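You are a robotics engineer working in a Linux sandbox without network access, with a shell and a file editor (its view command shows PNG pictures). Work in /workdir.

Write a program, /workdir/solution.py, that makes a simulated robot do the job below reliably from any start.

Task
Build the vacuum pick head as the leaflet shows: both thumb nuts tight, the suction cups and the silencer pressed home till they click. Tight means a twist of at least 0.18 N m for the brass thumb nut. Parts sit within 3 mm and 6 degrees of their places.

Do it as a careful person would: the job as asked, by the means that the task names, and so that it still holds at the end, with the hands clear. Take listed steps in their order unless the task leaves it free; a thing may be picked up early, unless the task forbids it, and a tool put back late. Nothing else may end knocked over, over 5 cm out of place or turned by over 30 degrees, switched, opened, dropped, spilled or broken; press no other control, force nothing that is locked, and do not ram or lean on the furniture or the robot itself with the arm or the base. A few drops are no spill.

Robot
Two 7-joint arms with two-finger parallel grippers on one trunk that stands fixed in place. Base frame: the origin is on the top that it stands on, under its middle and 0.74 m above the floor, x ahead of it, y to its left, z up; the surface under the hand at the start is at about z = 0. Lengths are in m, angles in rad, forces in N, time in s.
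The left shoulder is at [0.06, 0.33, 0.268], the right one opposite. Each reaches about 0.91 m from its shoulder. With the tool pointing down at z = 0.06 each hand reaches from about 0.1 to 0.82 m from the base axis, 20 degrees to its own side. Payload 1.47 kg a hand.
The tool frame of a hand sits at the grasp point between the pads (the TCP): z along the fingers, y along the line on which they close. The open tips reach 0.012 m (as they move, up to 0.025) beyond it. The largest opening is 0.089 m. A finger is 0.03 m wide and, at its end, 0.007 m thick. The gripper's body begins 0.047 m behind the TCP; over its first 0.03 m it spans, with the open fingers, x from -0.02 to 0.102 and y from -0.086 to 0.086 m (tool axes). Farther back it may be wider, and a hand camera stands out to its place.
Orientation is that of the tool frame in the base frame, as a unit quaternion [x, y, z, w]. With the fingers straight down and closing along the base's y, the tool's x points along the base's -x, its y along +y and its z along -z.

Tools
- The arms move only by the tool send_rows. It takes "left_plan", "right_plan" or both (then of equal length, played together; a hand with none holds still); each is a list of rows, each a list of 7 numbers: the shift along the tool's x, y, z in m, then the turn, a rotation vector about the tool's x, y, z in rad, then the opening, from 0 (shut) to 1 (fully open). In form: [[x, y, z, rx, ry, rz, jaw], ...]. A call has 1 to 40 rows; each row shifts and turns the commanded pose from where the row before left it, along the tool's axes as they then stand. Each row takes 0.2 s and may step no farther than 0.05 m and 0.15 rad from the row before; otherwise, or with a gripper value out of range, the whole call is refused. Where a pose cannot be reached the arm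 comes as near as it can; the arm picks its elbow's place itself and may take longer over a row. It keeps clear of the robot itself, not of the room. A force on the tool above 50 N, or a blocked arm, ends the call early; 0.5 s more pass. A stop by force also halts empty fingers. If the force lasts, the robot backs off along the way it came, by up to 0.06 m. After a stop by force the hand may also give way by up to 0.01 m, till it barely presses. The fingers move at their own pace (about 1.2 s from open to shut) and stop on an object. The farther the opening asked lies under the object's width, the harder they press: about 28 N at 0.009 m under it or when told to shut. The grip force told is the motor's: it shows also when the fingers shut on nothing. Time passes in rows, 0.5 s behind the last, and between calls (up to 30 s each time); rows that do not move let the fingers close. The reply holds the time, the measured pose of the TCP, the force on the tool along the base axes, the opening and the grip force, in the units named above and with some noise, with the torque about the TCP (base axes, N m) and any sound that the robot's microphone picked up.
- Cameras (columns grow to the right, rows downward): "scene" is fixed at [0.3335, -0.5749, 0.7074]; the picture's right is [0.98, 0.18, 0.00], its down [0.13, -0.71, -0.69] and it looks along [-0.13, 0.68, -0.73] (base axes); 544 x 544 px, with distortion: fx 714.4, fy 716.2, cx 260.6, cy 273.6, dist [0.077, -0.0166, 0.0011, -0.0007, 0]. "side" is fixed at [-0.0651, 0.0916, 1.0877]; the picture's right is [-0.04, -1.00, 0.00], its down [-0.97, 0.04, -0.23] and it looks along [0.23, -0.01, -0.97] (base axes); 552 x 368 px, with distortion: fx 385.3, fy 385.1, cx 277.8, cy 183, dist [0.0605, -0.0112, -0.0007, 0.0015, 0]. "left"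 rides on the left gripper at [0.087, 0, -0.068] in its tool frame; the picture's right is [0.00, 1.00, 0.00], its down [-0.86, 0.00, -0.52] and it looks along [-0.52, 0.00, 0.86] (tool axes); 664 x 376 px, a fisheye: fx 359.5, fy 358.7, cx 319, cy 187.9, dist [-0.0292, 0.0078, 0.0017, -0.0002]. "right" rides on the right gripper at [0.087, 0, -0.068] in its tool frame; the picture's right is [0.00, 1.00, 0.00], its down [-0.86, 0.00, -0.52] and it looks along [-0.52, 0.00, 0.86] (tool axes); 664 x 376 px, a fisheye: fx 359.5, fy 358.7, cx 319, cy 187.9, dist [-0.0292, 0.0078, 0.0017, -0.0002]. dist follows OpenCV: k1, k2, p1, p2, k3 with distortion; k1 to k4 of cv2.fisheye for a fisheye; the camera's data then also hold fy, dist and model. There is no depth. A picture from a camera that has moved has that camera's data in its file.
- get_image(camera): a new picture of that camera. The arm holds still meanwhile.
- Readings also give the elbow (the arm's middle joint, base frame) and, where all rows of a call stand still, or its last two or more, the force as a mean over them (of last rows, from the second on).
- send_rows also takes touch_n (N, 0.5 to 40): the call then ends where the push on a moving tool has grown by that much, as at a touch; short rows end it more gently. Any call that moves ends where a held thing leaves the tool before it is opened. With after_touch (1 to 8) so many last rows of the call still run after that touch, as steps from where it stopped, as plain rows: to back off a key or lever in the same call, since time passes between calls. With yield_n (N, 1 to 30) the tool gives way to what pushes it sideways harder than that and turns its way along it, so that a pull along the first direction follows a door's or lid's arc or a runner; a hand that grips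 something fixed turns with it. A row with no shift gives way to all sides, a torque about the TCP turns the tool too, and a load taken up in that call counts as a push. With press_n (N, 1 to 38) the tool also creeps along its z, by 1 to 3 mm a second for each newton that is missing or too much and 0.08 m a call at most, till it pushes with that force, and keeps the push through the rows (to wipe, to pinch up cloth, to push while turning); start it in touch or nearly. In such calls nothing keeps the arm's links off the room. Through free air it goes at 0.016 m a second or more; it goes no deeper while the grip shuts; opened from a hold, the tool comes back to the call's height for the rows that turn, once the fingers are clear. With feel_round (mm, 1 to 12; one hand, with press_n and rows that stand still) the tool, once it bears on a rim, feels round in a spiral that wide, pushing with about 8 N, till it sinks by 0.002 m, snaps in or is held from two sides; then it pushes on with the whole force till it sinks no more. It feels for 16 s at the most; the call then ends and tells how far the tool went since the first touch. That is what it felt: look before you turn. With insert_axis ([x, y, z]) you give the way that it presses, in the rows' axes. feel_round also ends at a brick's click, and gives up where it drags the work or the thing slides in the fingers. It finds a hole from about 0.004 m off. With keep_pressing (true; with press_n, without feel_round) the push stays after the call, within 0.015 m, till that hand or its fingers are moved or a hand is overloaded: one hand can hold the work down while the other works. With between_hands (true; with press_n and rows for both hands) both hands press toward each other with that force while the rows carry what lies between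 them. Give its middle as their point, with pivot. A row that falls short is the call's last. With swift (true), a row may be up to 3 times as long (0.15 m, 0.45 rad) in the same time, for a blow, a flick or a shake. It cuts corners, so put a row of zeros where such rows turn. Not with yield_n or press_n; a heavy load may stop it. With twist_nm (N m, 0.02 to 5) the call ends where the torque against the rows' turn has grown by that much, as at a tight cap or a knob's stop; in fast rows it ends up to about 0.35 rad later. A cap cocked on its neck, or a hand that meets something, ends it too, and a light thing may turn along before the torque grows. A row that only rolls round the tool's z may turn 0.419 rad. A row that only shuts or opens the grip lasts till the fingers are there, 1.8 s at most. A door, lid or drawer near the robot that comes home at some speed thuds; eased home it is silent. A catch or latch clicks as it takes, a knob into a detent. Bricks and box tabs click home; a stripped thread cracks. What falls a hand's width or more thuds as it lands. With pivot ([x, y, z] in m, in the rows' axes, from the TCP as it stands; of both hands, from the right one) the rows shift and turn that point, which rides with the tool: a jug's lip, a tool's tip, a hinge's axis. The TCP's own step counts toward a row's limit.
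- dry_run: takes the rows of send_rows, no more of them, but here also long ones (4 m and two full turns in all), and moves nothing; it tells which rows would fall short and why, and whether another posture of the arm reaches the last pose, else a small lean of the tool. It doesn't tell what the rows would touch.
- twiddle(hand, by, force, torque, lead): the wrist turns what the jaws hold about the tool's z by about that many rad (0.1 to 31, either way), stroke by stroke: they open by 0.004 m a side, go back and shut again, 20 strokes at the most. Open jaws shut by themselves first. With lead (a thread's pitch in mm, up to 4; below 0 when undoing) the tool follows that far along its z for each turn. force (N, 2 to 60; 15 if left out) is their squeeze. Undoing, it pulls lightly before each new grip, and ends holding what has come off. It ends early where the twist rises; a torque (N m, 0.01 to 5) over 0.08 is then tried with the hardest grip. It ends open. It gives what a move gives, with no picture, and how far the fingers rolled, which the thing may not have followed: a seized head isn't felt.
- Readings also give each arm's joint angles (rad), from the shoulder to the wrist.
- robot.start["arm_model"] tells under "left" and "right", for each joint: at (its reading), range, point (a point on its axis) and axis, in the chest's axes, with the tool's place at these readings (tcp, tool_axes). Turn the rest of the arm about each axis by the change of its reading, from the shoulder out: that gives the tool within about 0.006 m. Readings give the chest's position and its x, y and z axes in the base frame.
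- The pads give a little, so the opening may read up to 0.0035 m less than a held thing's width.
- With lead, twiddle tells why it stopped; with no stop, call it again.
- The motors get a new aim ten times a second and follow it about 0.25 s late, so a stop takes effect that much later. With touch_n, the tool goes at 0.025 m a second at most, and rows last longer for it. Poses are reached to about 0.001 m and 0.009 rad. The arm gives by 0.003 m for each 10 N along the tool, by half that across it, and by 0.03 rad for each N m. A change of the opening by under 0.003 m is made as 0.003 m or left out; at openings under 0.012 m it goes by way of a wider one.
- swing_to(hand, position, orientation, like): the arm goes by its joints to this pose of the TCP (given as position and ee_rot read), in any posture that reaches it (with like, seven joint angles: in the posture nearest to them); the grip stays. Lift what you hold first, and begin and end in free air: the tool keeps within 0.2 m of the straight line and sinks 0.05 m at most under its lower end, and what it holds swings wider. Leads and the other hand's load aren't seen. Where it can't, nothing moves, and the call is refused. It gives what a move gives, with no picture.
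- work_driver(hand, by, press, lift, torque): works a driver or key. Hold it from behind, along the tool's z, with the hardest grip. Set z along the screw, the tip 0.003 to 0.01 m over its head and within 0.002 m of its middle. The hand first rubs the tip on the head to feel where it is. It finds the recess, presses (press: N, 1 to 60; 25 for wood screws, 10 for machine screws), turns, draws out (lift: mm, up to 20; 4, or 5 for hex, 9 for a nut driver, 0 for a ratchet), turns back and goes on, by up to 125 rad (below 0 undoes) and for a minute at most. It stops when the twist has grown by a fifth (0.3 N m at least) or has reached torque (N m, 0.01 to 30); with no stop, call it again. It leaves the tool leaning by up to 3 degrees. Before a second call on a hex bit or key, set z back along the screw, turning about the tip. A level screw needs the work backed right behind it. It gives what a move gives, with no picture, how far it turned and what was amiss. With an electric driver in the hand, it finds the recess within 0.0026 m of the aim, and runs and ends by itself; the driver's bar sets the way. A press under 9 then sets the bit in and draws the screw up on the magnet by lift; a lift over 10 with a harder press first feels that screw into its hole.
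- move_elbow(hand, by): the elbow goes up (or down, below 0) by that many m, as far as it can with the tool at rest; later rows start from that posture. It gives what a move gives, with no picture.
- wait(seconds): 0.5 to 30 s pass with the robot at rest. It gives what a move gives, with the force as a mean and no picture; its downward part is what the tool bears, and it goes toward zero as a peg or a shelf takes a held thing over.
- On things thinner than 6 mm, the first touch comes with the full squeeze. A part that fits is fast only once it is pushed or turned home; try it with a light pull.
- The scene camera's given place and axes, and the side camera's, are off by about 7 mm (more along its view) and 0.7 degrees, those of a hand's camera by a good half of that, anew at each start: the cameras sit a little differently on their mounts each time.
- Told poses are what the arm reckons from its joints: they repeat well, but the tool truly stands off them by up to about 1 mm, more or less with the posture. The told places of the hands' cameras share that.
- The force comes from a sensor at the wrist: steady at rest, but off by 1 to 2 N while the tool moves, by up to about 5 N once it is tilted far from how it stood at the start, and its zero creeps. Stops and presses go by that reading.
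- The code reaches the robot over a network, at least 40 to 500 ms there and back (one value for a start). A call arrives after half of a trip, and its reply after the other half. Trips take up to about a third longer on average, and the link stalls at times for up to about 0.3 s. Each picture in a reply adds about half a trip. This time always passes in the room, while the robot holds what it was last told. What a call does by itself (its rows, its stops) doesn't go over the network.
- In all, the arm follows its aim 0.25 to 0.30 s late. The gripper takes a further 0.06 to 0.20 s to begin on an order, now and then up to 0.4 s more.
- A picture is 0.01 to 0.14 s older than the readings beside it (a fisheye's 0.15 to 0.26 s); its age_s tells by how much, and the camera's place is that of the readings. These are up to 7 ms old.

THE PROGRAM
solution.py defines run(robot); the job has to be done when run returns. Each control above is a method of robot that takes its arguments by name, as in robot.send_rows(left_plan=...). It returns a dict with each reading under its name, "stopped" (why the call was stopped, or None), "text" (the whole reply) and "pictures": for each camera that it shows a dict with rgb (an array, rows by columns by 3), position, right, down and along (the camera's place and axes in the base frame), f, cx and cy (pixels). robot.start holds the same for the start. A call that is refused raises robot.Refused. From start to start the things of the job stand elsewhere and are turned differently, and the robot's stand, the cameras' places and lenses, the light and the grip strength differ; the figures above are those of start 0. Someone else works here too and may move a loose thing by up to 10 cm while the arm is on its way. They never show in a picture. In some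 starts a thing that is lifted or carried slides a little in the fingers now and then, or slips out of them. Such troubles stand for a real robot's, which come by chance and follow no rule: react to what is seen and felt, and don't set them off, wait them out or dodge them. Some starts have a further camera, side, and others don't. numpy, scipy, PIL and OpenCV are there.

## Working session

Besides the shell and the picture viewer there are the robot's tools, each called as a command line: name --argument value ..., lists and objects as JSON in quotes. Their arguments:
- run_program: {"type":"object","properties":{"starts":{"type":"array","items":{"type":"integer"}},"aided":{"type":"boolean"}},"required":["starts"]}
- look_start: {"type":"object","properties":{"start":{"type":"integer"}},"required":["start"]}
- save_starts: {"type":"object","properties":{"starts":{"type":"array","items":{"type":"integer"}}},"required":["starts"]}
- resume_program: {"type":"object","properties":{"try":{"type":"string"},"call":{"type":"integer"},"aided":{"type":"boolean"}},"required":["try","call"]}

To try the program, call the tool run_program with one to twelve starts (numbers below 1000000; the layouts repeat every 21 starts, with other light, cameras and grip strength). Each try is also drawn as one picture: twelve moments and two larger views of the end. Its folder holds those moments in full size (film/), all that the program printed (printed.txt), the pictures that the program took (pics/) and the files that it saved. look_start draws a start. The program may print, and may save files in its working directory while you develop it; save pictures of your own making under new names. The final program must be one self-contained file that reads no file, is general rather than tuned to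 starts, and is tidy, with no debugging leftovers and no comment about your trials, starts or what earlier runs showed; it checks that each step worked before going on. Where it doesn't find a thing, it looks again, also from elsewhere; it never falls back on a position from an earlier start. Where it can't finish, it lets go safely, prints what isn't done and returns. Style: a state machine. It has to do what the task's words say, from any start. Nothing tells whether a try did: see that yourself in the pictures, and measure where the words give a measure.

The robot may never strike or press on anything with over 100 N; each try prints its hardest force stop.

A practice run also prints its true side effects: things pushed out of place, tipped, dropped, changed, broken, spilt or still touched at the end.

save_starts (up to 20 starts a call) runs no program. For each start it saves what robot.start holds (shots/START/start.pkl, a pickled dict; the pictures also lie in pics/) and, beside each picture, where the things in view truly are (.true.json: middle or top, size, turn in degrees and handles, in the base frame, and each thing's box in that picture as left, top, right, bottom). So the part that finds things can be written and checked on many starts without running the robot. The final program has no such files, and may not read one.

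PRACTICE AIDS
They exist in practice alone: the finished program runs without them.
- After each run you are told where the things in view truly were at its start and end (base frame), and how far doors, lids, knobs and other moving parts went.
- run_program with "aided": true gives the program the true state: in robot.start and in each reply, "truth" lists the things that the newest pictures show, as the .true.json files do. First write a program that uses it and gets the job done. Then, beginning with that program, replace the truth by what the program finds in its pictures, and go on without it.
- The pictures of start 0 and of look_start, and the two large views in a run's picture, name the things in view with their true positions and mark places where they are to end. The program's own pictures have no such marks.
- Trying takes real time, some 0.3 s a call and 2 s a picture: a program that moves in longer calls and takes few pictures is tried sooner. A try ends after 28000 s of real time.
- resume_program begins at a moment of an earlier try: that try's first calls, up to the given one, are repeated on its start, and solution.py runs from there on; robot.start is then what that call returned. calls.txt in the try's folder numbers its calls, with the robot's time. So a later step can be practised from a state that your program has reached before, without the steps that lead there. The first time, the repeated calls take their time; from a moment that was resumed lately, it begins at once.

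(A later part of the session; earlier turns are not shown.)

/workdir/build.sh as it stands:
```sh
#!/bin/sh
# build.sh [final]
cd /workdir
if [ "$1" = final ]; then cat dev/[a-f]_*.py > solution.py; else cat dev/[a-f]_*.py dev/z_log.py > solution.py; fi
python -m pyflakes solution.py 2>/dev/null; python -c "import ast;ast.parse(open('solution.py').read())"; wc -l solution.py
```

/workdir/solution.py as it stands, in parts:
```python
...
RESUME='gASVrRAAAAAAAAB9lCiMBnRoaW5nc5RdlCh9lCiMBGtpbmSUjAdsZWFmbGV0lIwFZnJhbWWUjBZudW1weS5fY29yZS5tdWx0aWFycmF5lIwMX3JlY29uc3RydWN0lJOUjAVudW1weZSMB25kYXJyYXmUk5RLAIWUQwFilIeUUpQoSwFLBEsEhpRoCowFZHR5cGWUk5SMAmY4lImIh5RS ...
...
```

View /workdir/runs/052_start252/film.png

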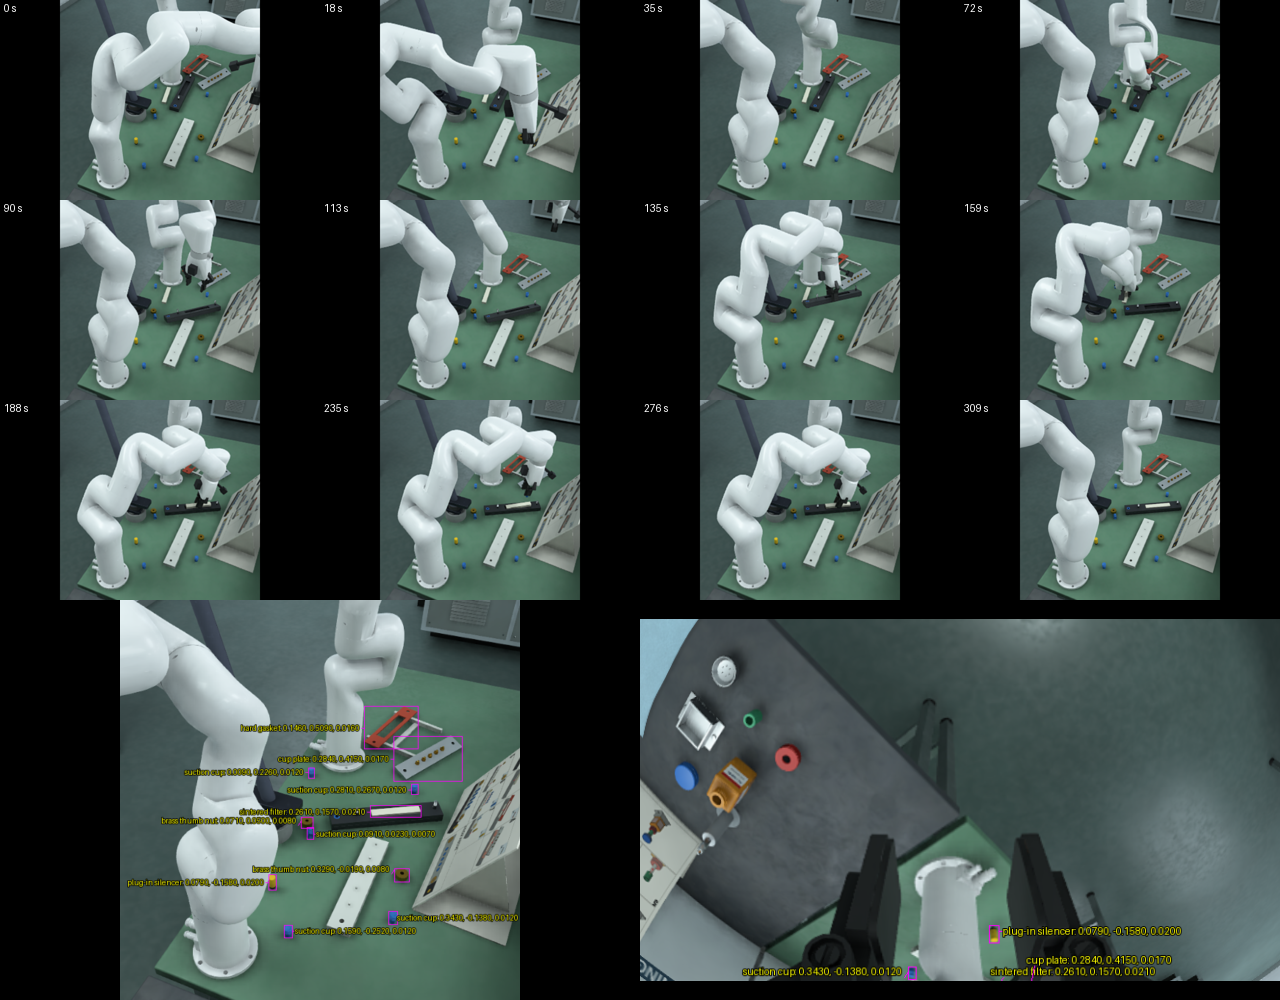

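```bash
cd /workdir; ./build.sh >/dev/null && P=0.3 timeout 100 python tmp/smoke.py 4 2>&1 | tail -8 | cut -c1-200; ./build.sh final; diff tmp/solution_final_1945.py solution.py; cp solution.py tmp/solution_final_2040.py; awk 'length>120' solution.py | wc -l
```

```text
Done: suction cup 2 clicked home (heard)
Done: suction cup 3 clicked home (heard)
Done: suction cup 4 clicked home (heard)
CARRY: the suction cup is not in the fingers
Done: suction cup 5 clicked home (heard)
Done: silencer clicked home (heard)
The pick head is built.
4 calls 382
2445 solution.py
423a424
>     dropped: bool = False                        # whether it is the manifold after a fall, which may lie aslant
490,491c491,492
<     """The frame below its middle over which the fingers come down."""
<     if aslant(thing) or fallen(thing):
---
>     """The frame below its middle over which the fingers come down; they lean with a manifold."""
>     if (aslant(thing) and thing.kind is not MANIFOLD) or fallen(thing):
786c787
<          PLATE: [25, -25, 45, -45, 65, -65, 152, -152, 180]}
---
>          PLATE: [25, -25, 45, -45, 65, -65, 152, -152, 180], MANIFOLD: [15, -15, 30, -30]}
860c861
<     if thing.kind in (GASKET, PLATE) or (thing.kind is FILTER and frame[2, 3] > 0.004):
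---
>     if thing.kind in (GASKET, PLATE) or thing.dropped or (thing.kind is FILTER and frame[2, 3] > 0.004):
1110c1111,1112
<         if best.quality < 0.7 and thing.kind in ROLLS and len(views) == 1:
---
>         may_lean = thing.dropped if thing.kind is MANIFOLD else thing.kind in ROLLS
>         if best.quality < 0.7 and may_lean and len(views) == 1:
1354c1356
<     if aslant(thing, STEEP):
---
>     if aslant(thing, STEEP) and thing.kind is not MANIFOLD:
1651c1653,1654
<         costs[0] = 0
---
>         propped = manifold.frame[2, 3] > 0.003 or manifold.frame[2, 2] < np.cos(0.05)
>         costs[0] = np.inf if manifold.dropped and propped else 0
1680c1683
<                 self.bed = frame
---
>                 self.bed, manifold.dropped = frame, False
2394c2397
<             thing.frame = errand.target
---
>             thing.frame, thing.dropped = errand.target, False
2415a2419
>             self.errand.thing.dropped = self.errand.thing.kind is MANIFOLD
0
```

```bash
cd /workdir && for d in runs/*; do n=${d##*start}; if [ $((n % 21)) -eq 18 ]; then echo "$d: $(tail -2 $d/printed.txt 2>/dev/null | tr '\n' '|' | cut -c1-220)"; fi; done; ls shots | awk '$1%21==18' | tr '\n' ' '
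```

```text
runs/010_start39: [2, 1, 1, 1, 1, 1, 1, 1, 1, 1] 55.0|
runs/015_start18: |clock 84.4 pictures 9 cpu 12|
runs/016_start18: The pick head is built.|clock 760.6 pictures 47 cpu 41|
runs/023_start144: The pick head is built.|clock 787.8 pictures 47 cpu 51|
runs/030_start165: The pick head is built.|clock 760.3 pictures 49 cpu 55|
runs/044_start207: The pick head is built.|clock 873.8 pictures 47 cpu 45|
```

run_program --starts '[256,257,258,259,260,261,262,263,264,265]'

```text
start 256: the program ran to its end; ended at 866 s after 503 calls; force stops 0; side effects: none; picture: runs/053_start256/film.png
truly, at the start (base frame, m): sintered filter middle [0.07, -0.193, 0.007], turned 97.0 degrees; hard gasket middle [0.112, 0.555, 0.016], turned -81.0 degrees; cup plate middle [0.261, 0.401, 0.018], turned -84.0 degrees; brass thumb nut middle [0.323, 0.124, 0.008], turned -91.0 degrees; brass thumb nut middle [0.056, 0.076, 0.008], turned 73.0 degrees; suction cup middle [0.319, -0.186, 0.012], turned -167.0 degrees; suction cup middle [0.3, -0.033, 0.012], turned 25.0 degrees; suction cup middle [0.253, 0.153, 0.012], turned 45.0 degrees; suction cup middle [0.178, -0.238, 0.012], turned 131.0 degrees; suction cup middle [0.228, -0.202, 0.028], turned 4.0 degrees; plug-in silencer middle [0.219, 0.088, 0.02], turned -151.0 degrees; pick head leaflet middle [0.489, 0.2, 0.133], turned -87.0 degrees; peg board middle [0.233, -0.088, 0.011], turned -88.0 degrees; vacuum manifold middle [0.16, 0.234, 0.024], turned -90.0 degrees
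truly, at the end (base frame, m): sintered filter middle [0.386, -0.181, 0.021], turned -61.0 degrees; hard gasket middle [0.386, -0.18, 0.026], turned 119.0 degrees; cup plate middle [0.386, -0.181, 0.038], turned 119.0 degrees; brass thumb nut middle [0.339, -0.095, 0.044], turned -153.0 degrees; brass thumb nut middle [0.433, -0.265, 0.044], turned 82.0 degrees; suction cup middle [0.362, -0.137, 0.052], turned -169.0 degrees; suction cup middle [0.374, -0.159, 0.052], turned -80.0 degrees; suction cup middle [0.41, -0.225, 0.052], turned -1.0 degrees; suction cup middle [0.398, -0.203, 0.052], turned 72.0 degrees; suction cup middle [0.386, -0.181, 0.052], turned 17.0 degrees; plug-in silencer middle [0.456, -0.308, 0.035], turned -167.0 degrees
GRASP: stopped in row 6 (right hand): the held thing left the tool; the commanded pose is now the measured one
Done: filter in its pocket (seen)
Done: gasket over the studs (seen)
Done: cup plate over the studs (seen)
GRASP: the thumb nut is not in the fingers
Done: thumb nut 1 tight (0.32 N m)
Done: thumb nut 2 tight (0.27 N m)
Done: suction cup 1 clicked home (heard)
Done: suction cup 2 clicked home (heard)
Done: suction cup 3 clicked home (heard)
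Done: suction cup 4 clicked home (heard)
Done: suction cup 5 clicked home (heard)
Done: silencer clicked home (heard)
The pick head is built.

start 257: the program ran to its end; ended at 760 s after 462 calls; force stops 0; side effects: none; picture: runs/053_start257/film.png
truly, at the start (base frame, m): sintered filter middle [0.301, 0.4, 0.007], turned 102.0 degrees; hard gasket middle [0.223, -0.137, 0.016], turned 74.0 degrees; cup plate middle [0.163, -0.093, 0.024], turned 69.0 degrees; brass thumb nut middle [0.243, 0.426, 0.008], turned -107.0 degrees; brass thumb nut middle [0.316, 0.246, 0.008], turned -108.0 degrees; suction cup middle [0.292, 0.445, 0.025], turned -111.0 degrees; suction cup middle [0.324, 0.418, 0.012], turned -25.0 degrees; suction cup middle [0.196, 0.584, 0.012], turned 74.0 degrees; suction cup middle [0.016, 0.656, 0.012], turned -175.0 degrees; suction cup middle [0.026, 0.411, 0.012], turned -171.0 degrees; plug-in silencer middle [0.191, 0.619, 0.02], turned -174.0 degrees; peg board middle [0.1, 0.525, 0.011], turned 90.0 degrees; plate rest middle [0.18, -0.124, 0.007], turned 74.0 degrees; vacuum manifold middle [0.19, 0.215, 0.024], turned 90.0 degrees
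truly, at the end (base frame, m): sintered filter middle [0.293, 0.082, 0.021], turned 105.0 degrees; hard gasket middle [0.293, 0.082, 0.026], turned 105.0 degrees; cup plate middle [0.293, 0.083, 0.038], turned 105.0 degrees; brass thumb nut middle [0.318, -0.011, 0.044], turned -98.0 degrees; brass thumb nut middle [0.268, 0.176, 0.044], turned -141.0 degrees; suction cup middle [0.28, 0.131, 0.052], turned -51.0 degrees; suction cup middle [0.286, 0.107, 0.052], turned 3.0 degrees; suction cup middle [0.305, 0.034, 0.052], turned -122.0 degrees; suction cup middle [0.293, 0.083, 0.052], turned 111.0 degrees; suction cup middle [0.299, 0.059, 0.052], turned 5.0 degrees; plug-in silencer middle [0.331, -0.059, 0.035], turned 171.0 degrees
Done: filter in its pocket (seen)
Done: gasket over the studs (seen)
Done: cup plate over the studs (seen)
Done: thumb nut 1 tight (0.35 N m)
Done: thumb nut 2 tight (0.38 N m)
Done: suction cup 1 clicked home (heard)
Done: suction cup 2 clicked home (heard)
Done: suction cup 3 clicked home (heard)
Done: suction cup 4 clicked home (heard)
Done: suction cup 5 clicked home (heard)
Done: silencer clicked home (heard)
The pick head is built.

start 258: the program ran to its end; ended at 669 s after 423 calls; force stops 0; side effects: none; picture: runs/053_start258/film.png
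truly, at the start (base frame, m): sintered filter middle [0.035, -0.128, 0.007], turned 7.0 degrees; hard gasket middle [0.293, -0.499, 0.016], turned 62.0 degrees; cup plate middle [0.195, -0.507, 0.022], turned -89.0 degrees; brass thumb nut middle [0.204, 0.027, 0.008], turned -144.0 degrees; brass thumb nut middle [0.278, -0.133, 0.008], turned -70.0 degrees; suction cup middle [0.278, -0.057, 0.012], turned -41.0 degrees; suction cup middle [0.259, 0.048, 0.012], turned 85.0 degrees; suction cup middle [0.337, -0.094, 0.012], turned 139.0 degrees; suction cup middle [0.295, 0.156, 0.012], turned 36.0 degrees; suction cup middle [0.28, 0.241, 0.012], turned -163.0 degrees; plug-in silencer middle [0.217, 0.158, 0.02], turned 79.0 degrees; plate rest middle [0.253, -0.478, 0.007], turned 62.0 degrees; vacuum manifold middle [0.19, -0.185, 0.024], turned 90.0 degrees
truly, at the end (base frame, m): sintered filter middle [-0.045, -0.597, 0.021], turned 180.0 degrees; hard gasket middle [-0.045, -0.598, 0.026], turned 0.0 degrees; cup plate middle [-0.044, -0.597, 0.038], turned 180.0 degrees; brass thumb nut middle [0.053, -0.598, 0.044], turned -179.0 degrees; brass thumb nut middle [-0.141, -0.597, 0.044], turned -133.0 degrees; suction cup middle [-0.069, -0.597, 0.052], turned -176.0 degrees; suction cup middle [-0.044, -0.597, 0.052], turned -80.0 degrees; suction cup middle [-0.094, -0.597, 0.052], turned 19.0 degrees; suction cup middle [-0.019, -0.597, 0.052], turned -114.0 degrees; suction cup middle [0.006, -0.598, 0.052], turned 32.0 degrees; plug-in silencer middle [0.102, -0.598, 0.035], turned 64.0 degrees; vacuum manifold middle [-0.02, -0.598, 0.024], turned 0.0 degrees; dispenser pump middle [0.065, 0.76, 0.064], turned 90.0 degrees
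Done: filter in its pocket (seen)
Done: gasket over the studs (seen)
Done: cup plate over the studs (seen)
Done: thumb nut 1 tight (0.31 N m)
Done: thumb nut 2 tight (0.37 N m)
Done: suction cup 1 clicked home (heard)
Done: suction cup 2 clicked home (heard)
Done: suction cup 3 clicked home (heard)
Done: suction cup 4 clicked home (heard)
Done: suction cup 5 clicked home (heard)
Done: silencer clicked home (heard)
The pick head is built.

start 259: the program ran to its end; ended at 703 s after 447 calls; force stops 0; side effects: none; picture: runs/053_start259/film.png
truly, at the start (base frame, m): sintered filter middle [0.061, -0.722, 0.007], turned 42.0 degrees; hard gasket middle [0.134, 0.056, 0.016], turned -90.0 degrees; cup plate middle [0.277, 0.012, 0.01], turned 114.0 degrees; brass thumb nut middle [0.059, -0.192, 0.008], turned 71.0 degrees; brass thumb nut middle [0.277, -0.403, 0.008], turned -101.0 degrees; suction cup middle [0.085, -0.624, 0.012], turned -37.0 degrees; suction cup middle [0.237, -0.767, 0.012], turned 132.0 degrees; suction cup middle [0.291, -0.285, 0.012], turned 50.0 degrees; suction cup middle [0.107, -0.563, 0.012], turned 164.0 degrees; suction cup middle [0.229, -0.337, 0.012], turned -133.0 degrees; plug-in silencer middle [0.139, -0.601, 0.02], turned 59.0 degrees; pick head leaflet middle [0.515, -0.228, 0.133], turned -82.0 degrees; plate rest middle [0.179, 0.056, 0.007], turned -90.0 degrees; peg board middle [0.25, -0.575, 0.011], turned -90.0 degrees; vacuum manifold middle [0.16, -0.266, 0.024], turned -90.0 degrees
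truly, at the end (base frame, m): sintered filter middle [0.296, -0.195, 0.021], turned 136.0 degrees; hard gasket middle [0.296, -0.195, 0.026], turned 136.0 degrees; cup plate middle [0.295, -0.196, 0.038], turned 136.0 degrees; brass thumb nut middle [0.226, -0.129, 0.044], turned 68.0 degrees; brass thumb nut middle [0.366, -0.263, 0.044], turned -123.0 degrees; suction cup middle [0.277, -0.178, 0.052], turned -35.0 degrees; suction cup middle [0.259, -0.161, 0.052], turned 151.0 degrees; suction cup middle [0.331, -0.231, 0.052], turned 52.0 degrees; suction cup middle [0.295, -0.196, 0.052], turned 150.0 degrees; suction cup middle [0.313, -0.213, 0.052], turned -177.0 degrees; plug-in silencer middle [0.191, -0.095, 0.035], turned 89.0 degrees
GRASP: the arm cannot go all the way down
Done: filter in its pocket (seen)
Done: gasket over the studs (seen)
Done: cup plate over the studs (seen)
Done: thumb nut 1 tight (0.36 N m)
Done: thumb nut 2 tight (0.32 N m)
Done: suction cup 1 clicked home (heard)
Done: suction cup 2 clicked home (heard)
Done: suction cup 3 clicked home (heard)
Done: suction cup 4 clicked home (heard)
Done: suction cup 5 clicked home (heard)
Done: silencer clicked home (heard)
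The pick head is built.

start 260: the program ran to its end; ended at 869 s after 529 calls; force stops 0; side effects: none; picture: runs/053_start260/film.png
truly, at the start (base frame, m): sintered filter middle [0.076, -0.07, 0.007], turned -86.0 degrees; hard gasket middle [0.157, 0.56, 0.016], turned -113.0 degrees; cup plate middle [0.24, 0.525, 0.024], turned -113.0 degrees; brass thumb nut middle [0.081, -0.178, 0.008], turned 162.0 degrees; brass thumb nut middle [0.071, 0.048, 0.008], turned 129.0 degrees; suction cup middle [0.032, -0.067, 0.012], turned -2.0 degrees; suction cup middle [0.185, -0.043, 0.012], turned 41.0 degrees; suction cup middle [0.279, 0.129, 0.012], turned -56.0 degrees; suction cup middle [0.254, -0.272, 0.012], turned -178.0 degrees; suction cup middle [0.303, -0.189, 0.012], turned 70.0 degrees; plug-in silencer middle [0.12, -0.068, 0.02], turned -75.0 degrees; pick head leaflet middle [0.486, 0.135, 0.133], turned -97.0 degrees; peg board middle [0.25, -0.075, 0.011], turned -90.0 degrees; plate rest middle [0.199, 0.542, 0.007], turned -113.0 degrees
truly, at the end (base frame, m): sintered filter middle [0.245, 0.183, 0.021], turned 44.0 degrees; hard gasket middle [0.245, 0.183, 0.026], turned -136.0 degrees; cup plate middle [0.244, 0.183, 0.038], turned -135.0 degrees; brass thumb nut middle [0.175, 0.115, 0.044], turned 109.0 degrees; brass thumb nut middle [0.313, 0.251, 0.044], turned -154.0 degrees; suction cup middle [0.244, 0.183, 0.052], turned -1.0 degrees; suction cup middle [0.226, 0.166, 0.052], turned 117.0 degrees; suction cup middle [0.208, 0.148, 0.052], turned -70.0 degrees; suction cup middle [0.279, 0.218, 0.052], turned 167.0 degrees; suction cup middle [0.262, 0.201, 0.052], turned 115.0 degrees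; plug-in silencer middle [0.348, 0.286, 0.035], turned -47.0 degrees
Done: filter in its pocket (seen)
Done: gasket over the studs (seen)
Done: cup plate over the studs (seen)
Done: thumb nut 1 tight (0.31 N m)
Done: thumb nut 2 tight (0.39 N m)
Done: suction cup 1 clicked home (heard)
Done: suction cup 2 clicked home (heard)
Done: suction cup 3 clicked home (heard)
Done: suction cup 4 clicked home (heard)
Done: suction cup 5 clicked home (heard)
Done: silencer clicked home (heard)
The pick head is built.

start 261: the program ran to its end; ended at 760 s after 491 calls; force stops 0; side effects: none; picture: runs/053_start261/film.png
truly, at the start (base frame, m): sintered filter middle [0.351, -0.102, 0.007], turned 60.0 degrees; hard gasket middle [0.147, 0.57, 0.016], turned -92.0 degrees; cup plate middle [0.245, 0.531, 0.024], turned 78.0 degrees; brass thumb nut middle [0.11, 0.032, 0.008], turned -51.0 degrees; brass thumb nut middle [0.136, -0.032, 0.008], turned -165.0 degrees; suction cup middle [0.349, 0.204, 0.012], turned 151.0 degrees; suction cup middle [0.223, -0.172, 0.012], turned 50.0 degrees; suction cup middle [-0.037, 0.121, 0.012], turned -118.0 degrees; suction cup middle [0.203, -0.068, 0.012], turned -90.0 degrees; suction cup middle [0.338, -0.112, 0.025], turned -102.0 degrees; plug-in silencer middle [0.136, -0.226, 0.02], turned -114.0 degrees; pick head leaflet middle [0.496, 0.334, 0.133], turned -86.0 degrees; peg board middle [0.257, -0.062, 0.011], turned -90.0 degrees; vacuum manifold middle [0.16, 0.235, 0.024], turned -90.0 degrees
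truly, at the end (base frame, m): sintered filter middle [0.307, 0.14, 0.021], turned 120.0 degrees; hard gasket middle [0.306, 0.14, 0.026], turned 120.0 degrees; cup plate middle [0.306, 0.14, 0.038], turned -60.0 degrees; brass thumb nut middle [0.355, 0.056, 0.044], turned -72.0 degrees; brass thumb nut middle [0.258, 0.224, 0.044], turned -173.0 degrees; suction cup middle [0.282, 0.184, 0.052], turned 136.0 degrees; suction cup middle [0.319, 0.118, 0.052], turned 139.0 degrees; suction cup middle [0.331, 0.097, 0.052], turned -149.0 degrees; suction cup middle [0.294, 0.162, 0.052], turned 30.0 degrees; suction cup middle [0.306, 0.14, 0.052], turned -103.0 degrees; plug-in silencer middle [0.38, 0.013, 0.035], turned -40.0 degrees
Done: filter in its pocket (seen)
Done: gasket over the studs (seen)
Done: cup plate over the studs (seen)
Done: thumb nut 1 tight (0.38 N m)
Done: thumb nut 2 tight (0.32 N m)
Done: suction cup 1 clicked home (heard)
Done: suction cup 2 clicked home (heard)
Done: suction cup 3 clicked home (heard)
Done: suction cup 4 clicked home (heard)
Done: suction cup 5 clicked home (heard)
Done: silencer clicked home (heard)
The pick head is built.

start 262: the program ran to its end; ended at 709 s after 471 calls; force stops 0; side effects: none; picture: runs/053_start262/film.png
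truly, at the start (base frame, m): sintered filter middle [0.205, 0.29, 0.007], turned 122.0 degrees; hard gasket middle [0.225, -0.584, 0.016], turned 91.0 degrees; cup plate middle [0.389, -0.561, 0.01], turned -78.0 degrees; brass thumb nut middle [0.289, -0.047, 0.008], turned 111.0 degrees; brass thumb nut middle [0.284, 0.062, 0.008], turned -112.0 degrees; suction cup middle [0.151, -0.197, 0.012], turned 169.0 degrees; suction cup middle [0.219, 0.103, 0.012], turned 7.0 degrees; suction cup middle [0.391, -0.172, 0.012], turned -4.0 degrees; suction cup middle [0.05, 0.124, 0.012], turned 39.0 degrees; suction cup middle [0.309, 0.145, 0.012], turned -96.0 degrees; plug-in silencer middle [0.061, 0.052, 0.02], turned -180.0 degrees; vacuum manifold middle [0.24, -0.235, 0.024], turned 90.0 degrees; peg board middle [0.15, 0.075, 0.011], turned 90.0 degrees
truly, at the end (base frame, m): sintered filter middle [0.314, -0.242, 0.021], turned 120.0 degrees; hard gasket middle [0.314, -0.242, 0.026], turned 120.0 degrees; cup plate middle [0.315, -0.242, 0.038], turned -60.0 degrees; brass thumb nut middle [0.363, -0.326, 0.044], turned 18.0 degrees; brass thumb nut middle [0.266, -0.158, 0.044], turned 165.0 degrees; suction cup middle [0.34, -0.285, 0.052], turned 117.0 degrees; suction cup middle [0.29, -0.198, 0.052], turned 60.0 degrees; suction cup middle [0.327, -0.263, 0.052], turned 55.0 degrees; suction cup middle [0.302, -0.22, 0.052], turned -20.0 degrees; suction cup middle [0.315, -0.242, 0.052], turned 173.0 degrees; plug-in silencer middle [0.241, -0.116, 0.035], turned -151.0 degrees
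Done: filter in its pocket (seen)
Done: gasket over the studs (seen)
Done: cup plate over the studs (seen)
Done: thumb nut 1 tight (0.28 N m)
Done: thumb nut 2 tight (0.31 N m)
Done: suction cup 1 clicked home (heard)
Done: suction cup 2 clicked home (heard)
GRASP: the fingers shut on 0.0000 m instead of the suction cup
Done: suction cup 3 clicked home (heard)
Done: suction cup 4 clicked home (heard)
Done: suction cup 5 clicked home (heard)
Done: silencer clicked home (heard)
The pick head is built.

start 263: the program ran to its end; ended at 830 s after 475 calls; force stops 0; side effects: none; picture: runs/053_start263/film.png
truly, at the start (base frame, m): sintered filter middle [0.028, 0.161, 0.007], turned -107.0 degrees; hard gasket middle [0.039, 0.569, 0.016], turned -80.0 degrees; cup plate middle [0.145, 0.562, 0.024], turned 88.0 degrees; brass thumb nut middle [0.079, 0.053, 0.008], turned -105.0 degrees; brass thumb nut middle [0.308, 0.106, 0.008], turned -174.0 degrees; suction cup middle [0.077, 0.051, 0.028], turned -140.0 degrees; suction cup middle [0.083, -0.047, 0.012], turned 33.0 degrees; suction cup middle [0.301, -0.084, 0.012], turned 148.0 degrees; suction cup middle [0.223, -0.005, 0.028], turned 72.0 degrees; suction cup middle [0.346, 0.06, 0.012], turned 155.0 degrees; plug-in silencer middle [0.165, -0.17, 0.02], turned -126.0 degrees; pick head leaflet middle [0.507, 0.345, 0.133], turned -103.0 degrees; peg board middle [0.23, -0.11, 0.011], turned -90.0 degrees; plate rest middle [0.083, 0.577, 0.007], turned -80.0 degrees; vacuum manifold middle [0.16, 0.235, 0.024], turned -90.0 degrees
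truly, at the end (base frame, m): sintered filter middle [0.367, -0.119, 0.021], turned 60.0 degrees; hard gasket middle [0.367, -0.12, 0.026], turned -120.0 degrees; cup plate middle [0.367, -0.119, 0.038], turned 60.0 degrees; brass thumb nut middle [0.415, -0.035, 0.044], turned -50.0 degrees; brass thumb nut middle [0.319, -0.204, 0.044], turned 168.0 degrees; suction cup middle [0.38, -0.097, 0.052], turned -155.0 degrees; suction cup middle [0.392, -0.075, 0.052], turned -26.0 degrees; suction cup middle [0.355, -0.141, 0.052], turned 118.0 degrees; suction cup middle [0.367, -0.119, 0.052], turned 43.0 degrees; suction cup middle [0.343, -0.162, 0.052], turned 95.0 degrees; plug-in silencer middle [0.439, 0.007, 0.035], turned -111.0 degrees
Done: filter in its pocket (seen)
Done: gasket over the studs (seen)
Done: cup plate over the studs (seen)
Done: thumb nut 1 tight (0.37 N m)
Done: thumb nut 2 tight (0.37 N m)
Done: suction cup 1 clicked home (heard)
Done: suction cup 2 clicked home (heard)
Done: suction cup 3 clicked home (heard)
Done: suction cup 4 clicked home (heard)
Done: suction cup 5 clicked home (heard)
Done: silencer clicked home (heard)
The pick head is built.

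start 264: the program ran to its end; ended at 931 s after 501 calls; force stops 0; side effects: none; picture: runs/053_start264/film.png
truly, at the start (base frame, m): sintered filter middle [0.303, 0.26, 0.007], turned 119.0 degrees; hard gasket middle [0.232, -0.056, 0.016], turned 117.0 degrees; cup plate middle [0.14, -0.071, 0.024], turned 96.0 degrees; brass thumb nut middle [0.116, 0.178, 0.008], turned -121.0 degrees; brass thumb nut middle [0.291, 0.633, 0.008], turned 129.0 degrees; suction cup middle [0.149, 0.541, 0.007], turned -71.0 degrees; suction cup middle [0.335, 0.336, 0.012], turned 89.0 degrees; suction cup middle [0.314, 0.48, 0.012], turned -29.0 degrees; suction cup middle [0.322, 0.558, 0.012], turned -153.0 degrees; suction cup middle [0.292, 0.42, 0.012], turned 135.0 degrees; plug-in silencer middle [0.029, 0.665, 0.02], turned 113.0 degrees; peg board middle [0.105, 0.623, 0.011], turned 90.0 degrees; plate rest middle [0.192, -0.077, 0.007], turned 117.0 degrees
truly, at the end (base frame, m): sintered filter middle [0.293, 0.079, 0.021], turned 105.0 degrees; hard gasket middle [0.294, 0.08, 0.026], turned -75.0 degrees; cup plate middle [0.295, 0.081, 0.038], turned 105.0 degrees; brass thumb nut middle [0.319, -0.013, 0.044], turned 164.0 degrees; brass thumb nut middle [0.269, 0.174, 0.044], turned 101.0 degrees; suction cup middle [0.307, 0.032, 0.052], turned -61.0 degrees; suction cup middle [0.282, 0.129, 0.052], turned 119.0 degrees; suction cup middle [0.295, 0.081, 0.052], turned 148.0 degrees; suction cup middle [0.301, 0.057, 0.052], turned 177.0 degrees; suction cup middle [0.288, 0.105, 0.052], turned 164.0 degrees; plug-in silencer middle [0.331, -0.061, 0.035], turned 71.0 degrees; pick head leaflet middle [-0.15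, 0.383, 0.133], turned 94.0 degrees
Done: filter in its pocket (seen)
CARRY: the manifold does not show clearly
Done: gasket over the studs (seen)
Done: cup plate over the studs (seen)
Done: thumb nut 1 tight (0.35 N m)
GRASP: stopped in row 4 (right hand): the held thing left the tool; the commanded pose is now the measured one
Done: thumb nut 2 tight (0.38 N m)
Done: suction cup 1 clicked home (heard)
Done: suction cup 2 clicked home (heard)
GRASP: the fingers shut on 0.0000 m instead of the suction cup
Done: suction cup 3 clicked home (heard)
Done: suction cup 4 clicked home (heard)
Done: suction cup 5 clicked home (heard)
Done: silencer clicked home (heard)
The pick head is built.

start 265: the program ran to its end; ended at 887 s after 481 calls; force stops 0; side effects: none; picture: runs/053_start265/film.png
truly, at the start (base frame, m): sintered filter middle [0.06, -0.496, 0.007], turned 52.0 degrees; hard gasket middle [0.11, 0.109, 0.016], turned -81.0 degrees; cup plate middle [0.231, 0.168, 0.023], turned -92.0 degrees; brass thumb nut middle [0.26, -0.169, 0.008], turned 9.0 degrees; brass thumb nut middle [0.33, -0.378, 0.008], turned 5.0 degrees; suction cup middle [-0.011, -0.219, 0.012], turned -82.0 degrees; suction cup middle [0.105, -0.234, 0.012], turned -57.0 degrees; suction cup middle [0.146, -0.415, 0.012], turned 83.0 degrees; suction cup middle [0.301, -0.537, 0.012], turned -148.0 degrees; suction cup middle [0.265, -0.634, 0.012], turned -96.0 degrees; plug-in silencer middle [0.302, -0.612, 0.02], turned 57.0 degrees; pick head leaflet middle [0.468, -0.187, 0.133], turned -90.0 degrees; peg board middle [0.232, -0.499, 0.011], turned -90.0 degrees; vacuum manifold middle [0.16, -0.165, 0.024], turned -90.0 degrees
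truly, at the end (base frame, m): sintered filter middle [0.326, 0.119, 0.021], turned 76.0 degrees; hard gasket middle [0.326, 0.12, 0.026], turned -105.0 degrees; cup plate middle [0.327, 0.121, 0.038], turned -105.0 degrees; brass thumb nut middle [0.351, 0.214, 0.044], turned 5.0 degrees; brass thumb nut middle [0.301, 0.027, 0.044], turned 2.0 degrees; suction cup middle [0.333, 0.145, 0.052], turned -68.0 degrees; suction cup middle [0.34, 0.169, 0.052], turned 168.0 degrees; suction cup middle [0.327, 0.121, 0.052], turned -126.0 degrees; suction cup middle [0.321, 0.097, 0.052], turned -119.0 degrees; suction cup middle [0.314, 0.073, 0.052], turned -7.0 degrees; plug-in silencer middle [0.289, -0.021, 0.035], turned 70.0 degrees
Done: filter in its pocket (seen)
Done: gasket over the studs (seen)
Done: cup plate over the studs (seen)
Done: thumb nut 1 tight (0.30 N m)
Done: thumb nut 2 tight (0.31 N m)
Done: suction cup 1 clicked home (heard)
Done: suction cup 2 clicked home (heard)
Done: suction cup 3 clicked home (heard)
Done: suction cup 4 clicked home (heard)
Done: suction cup 5 clicked home (heard)
Done: silencer clicked home (heard)
The pick head is built.
```

```bash
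cd /workdir && cmp solution.py runs/053_start256/solution.py && echo "same as run" ; grep -c "RESUME\|pickle" solution.py; python - <<'E'
import cv2,glob,numpy as np
ims=[]
for d in sorted(glob.glob('runs/053_start*')):
    fs=sorted(glob.glob(d+'/film/*'));f=[x for x in fs if 'scene' in x] or fs
    im=cv2.imread(d+'/film.png')[600:1000,120:520].copy();cv2.putText(im,d[-3:],(5,25),0,.9,(0,0,255),2);ims.append(im)
cv2.imwrite('tmp/ends.png',np.vstack([np.hstack(ims[:5]),np.hstack(ims[5:])]))
E
```

```text
same as run
0
```

View /workdir/tmp/ends.png

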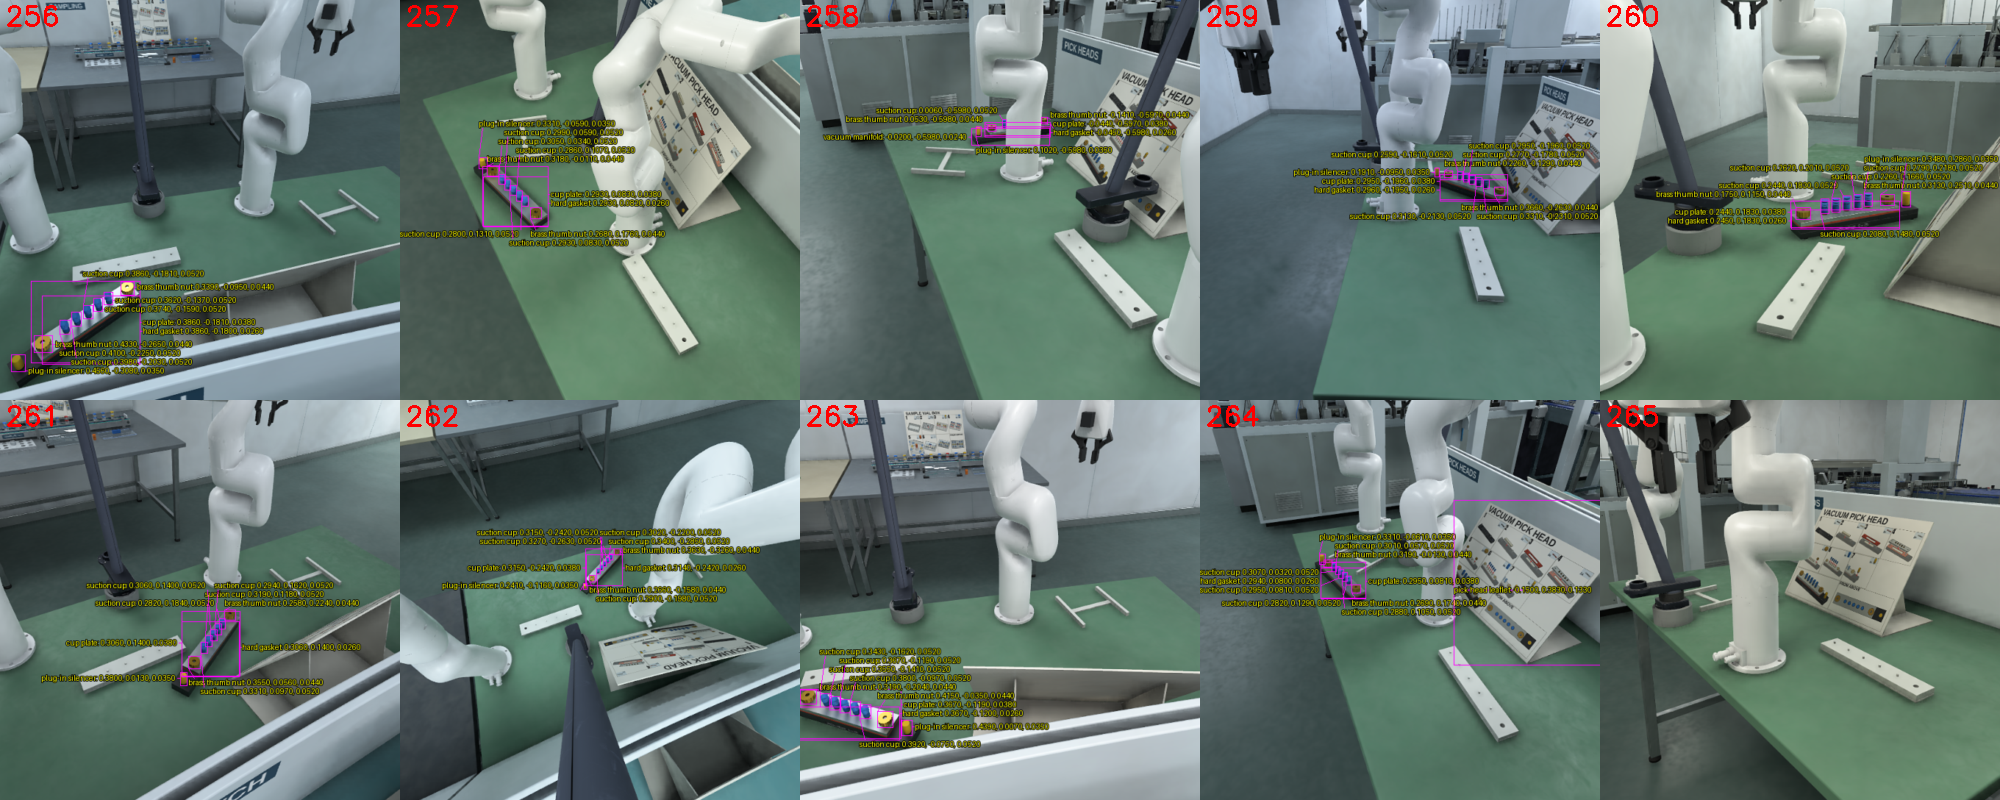

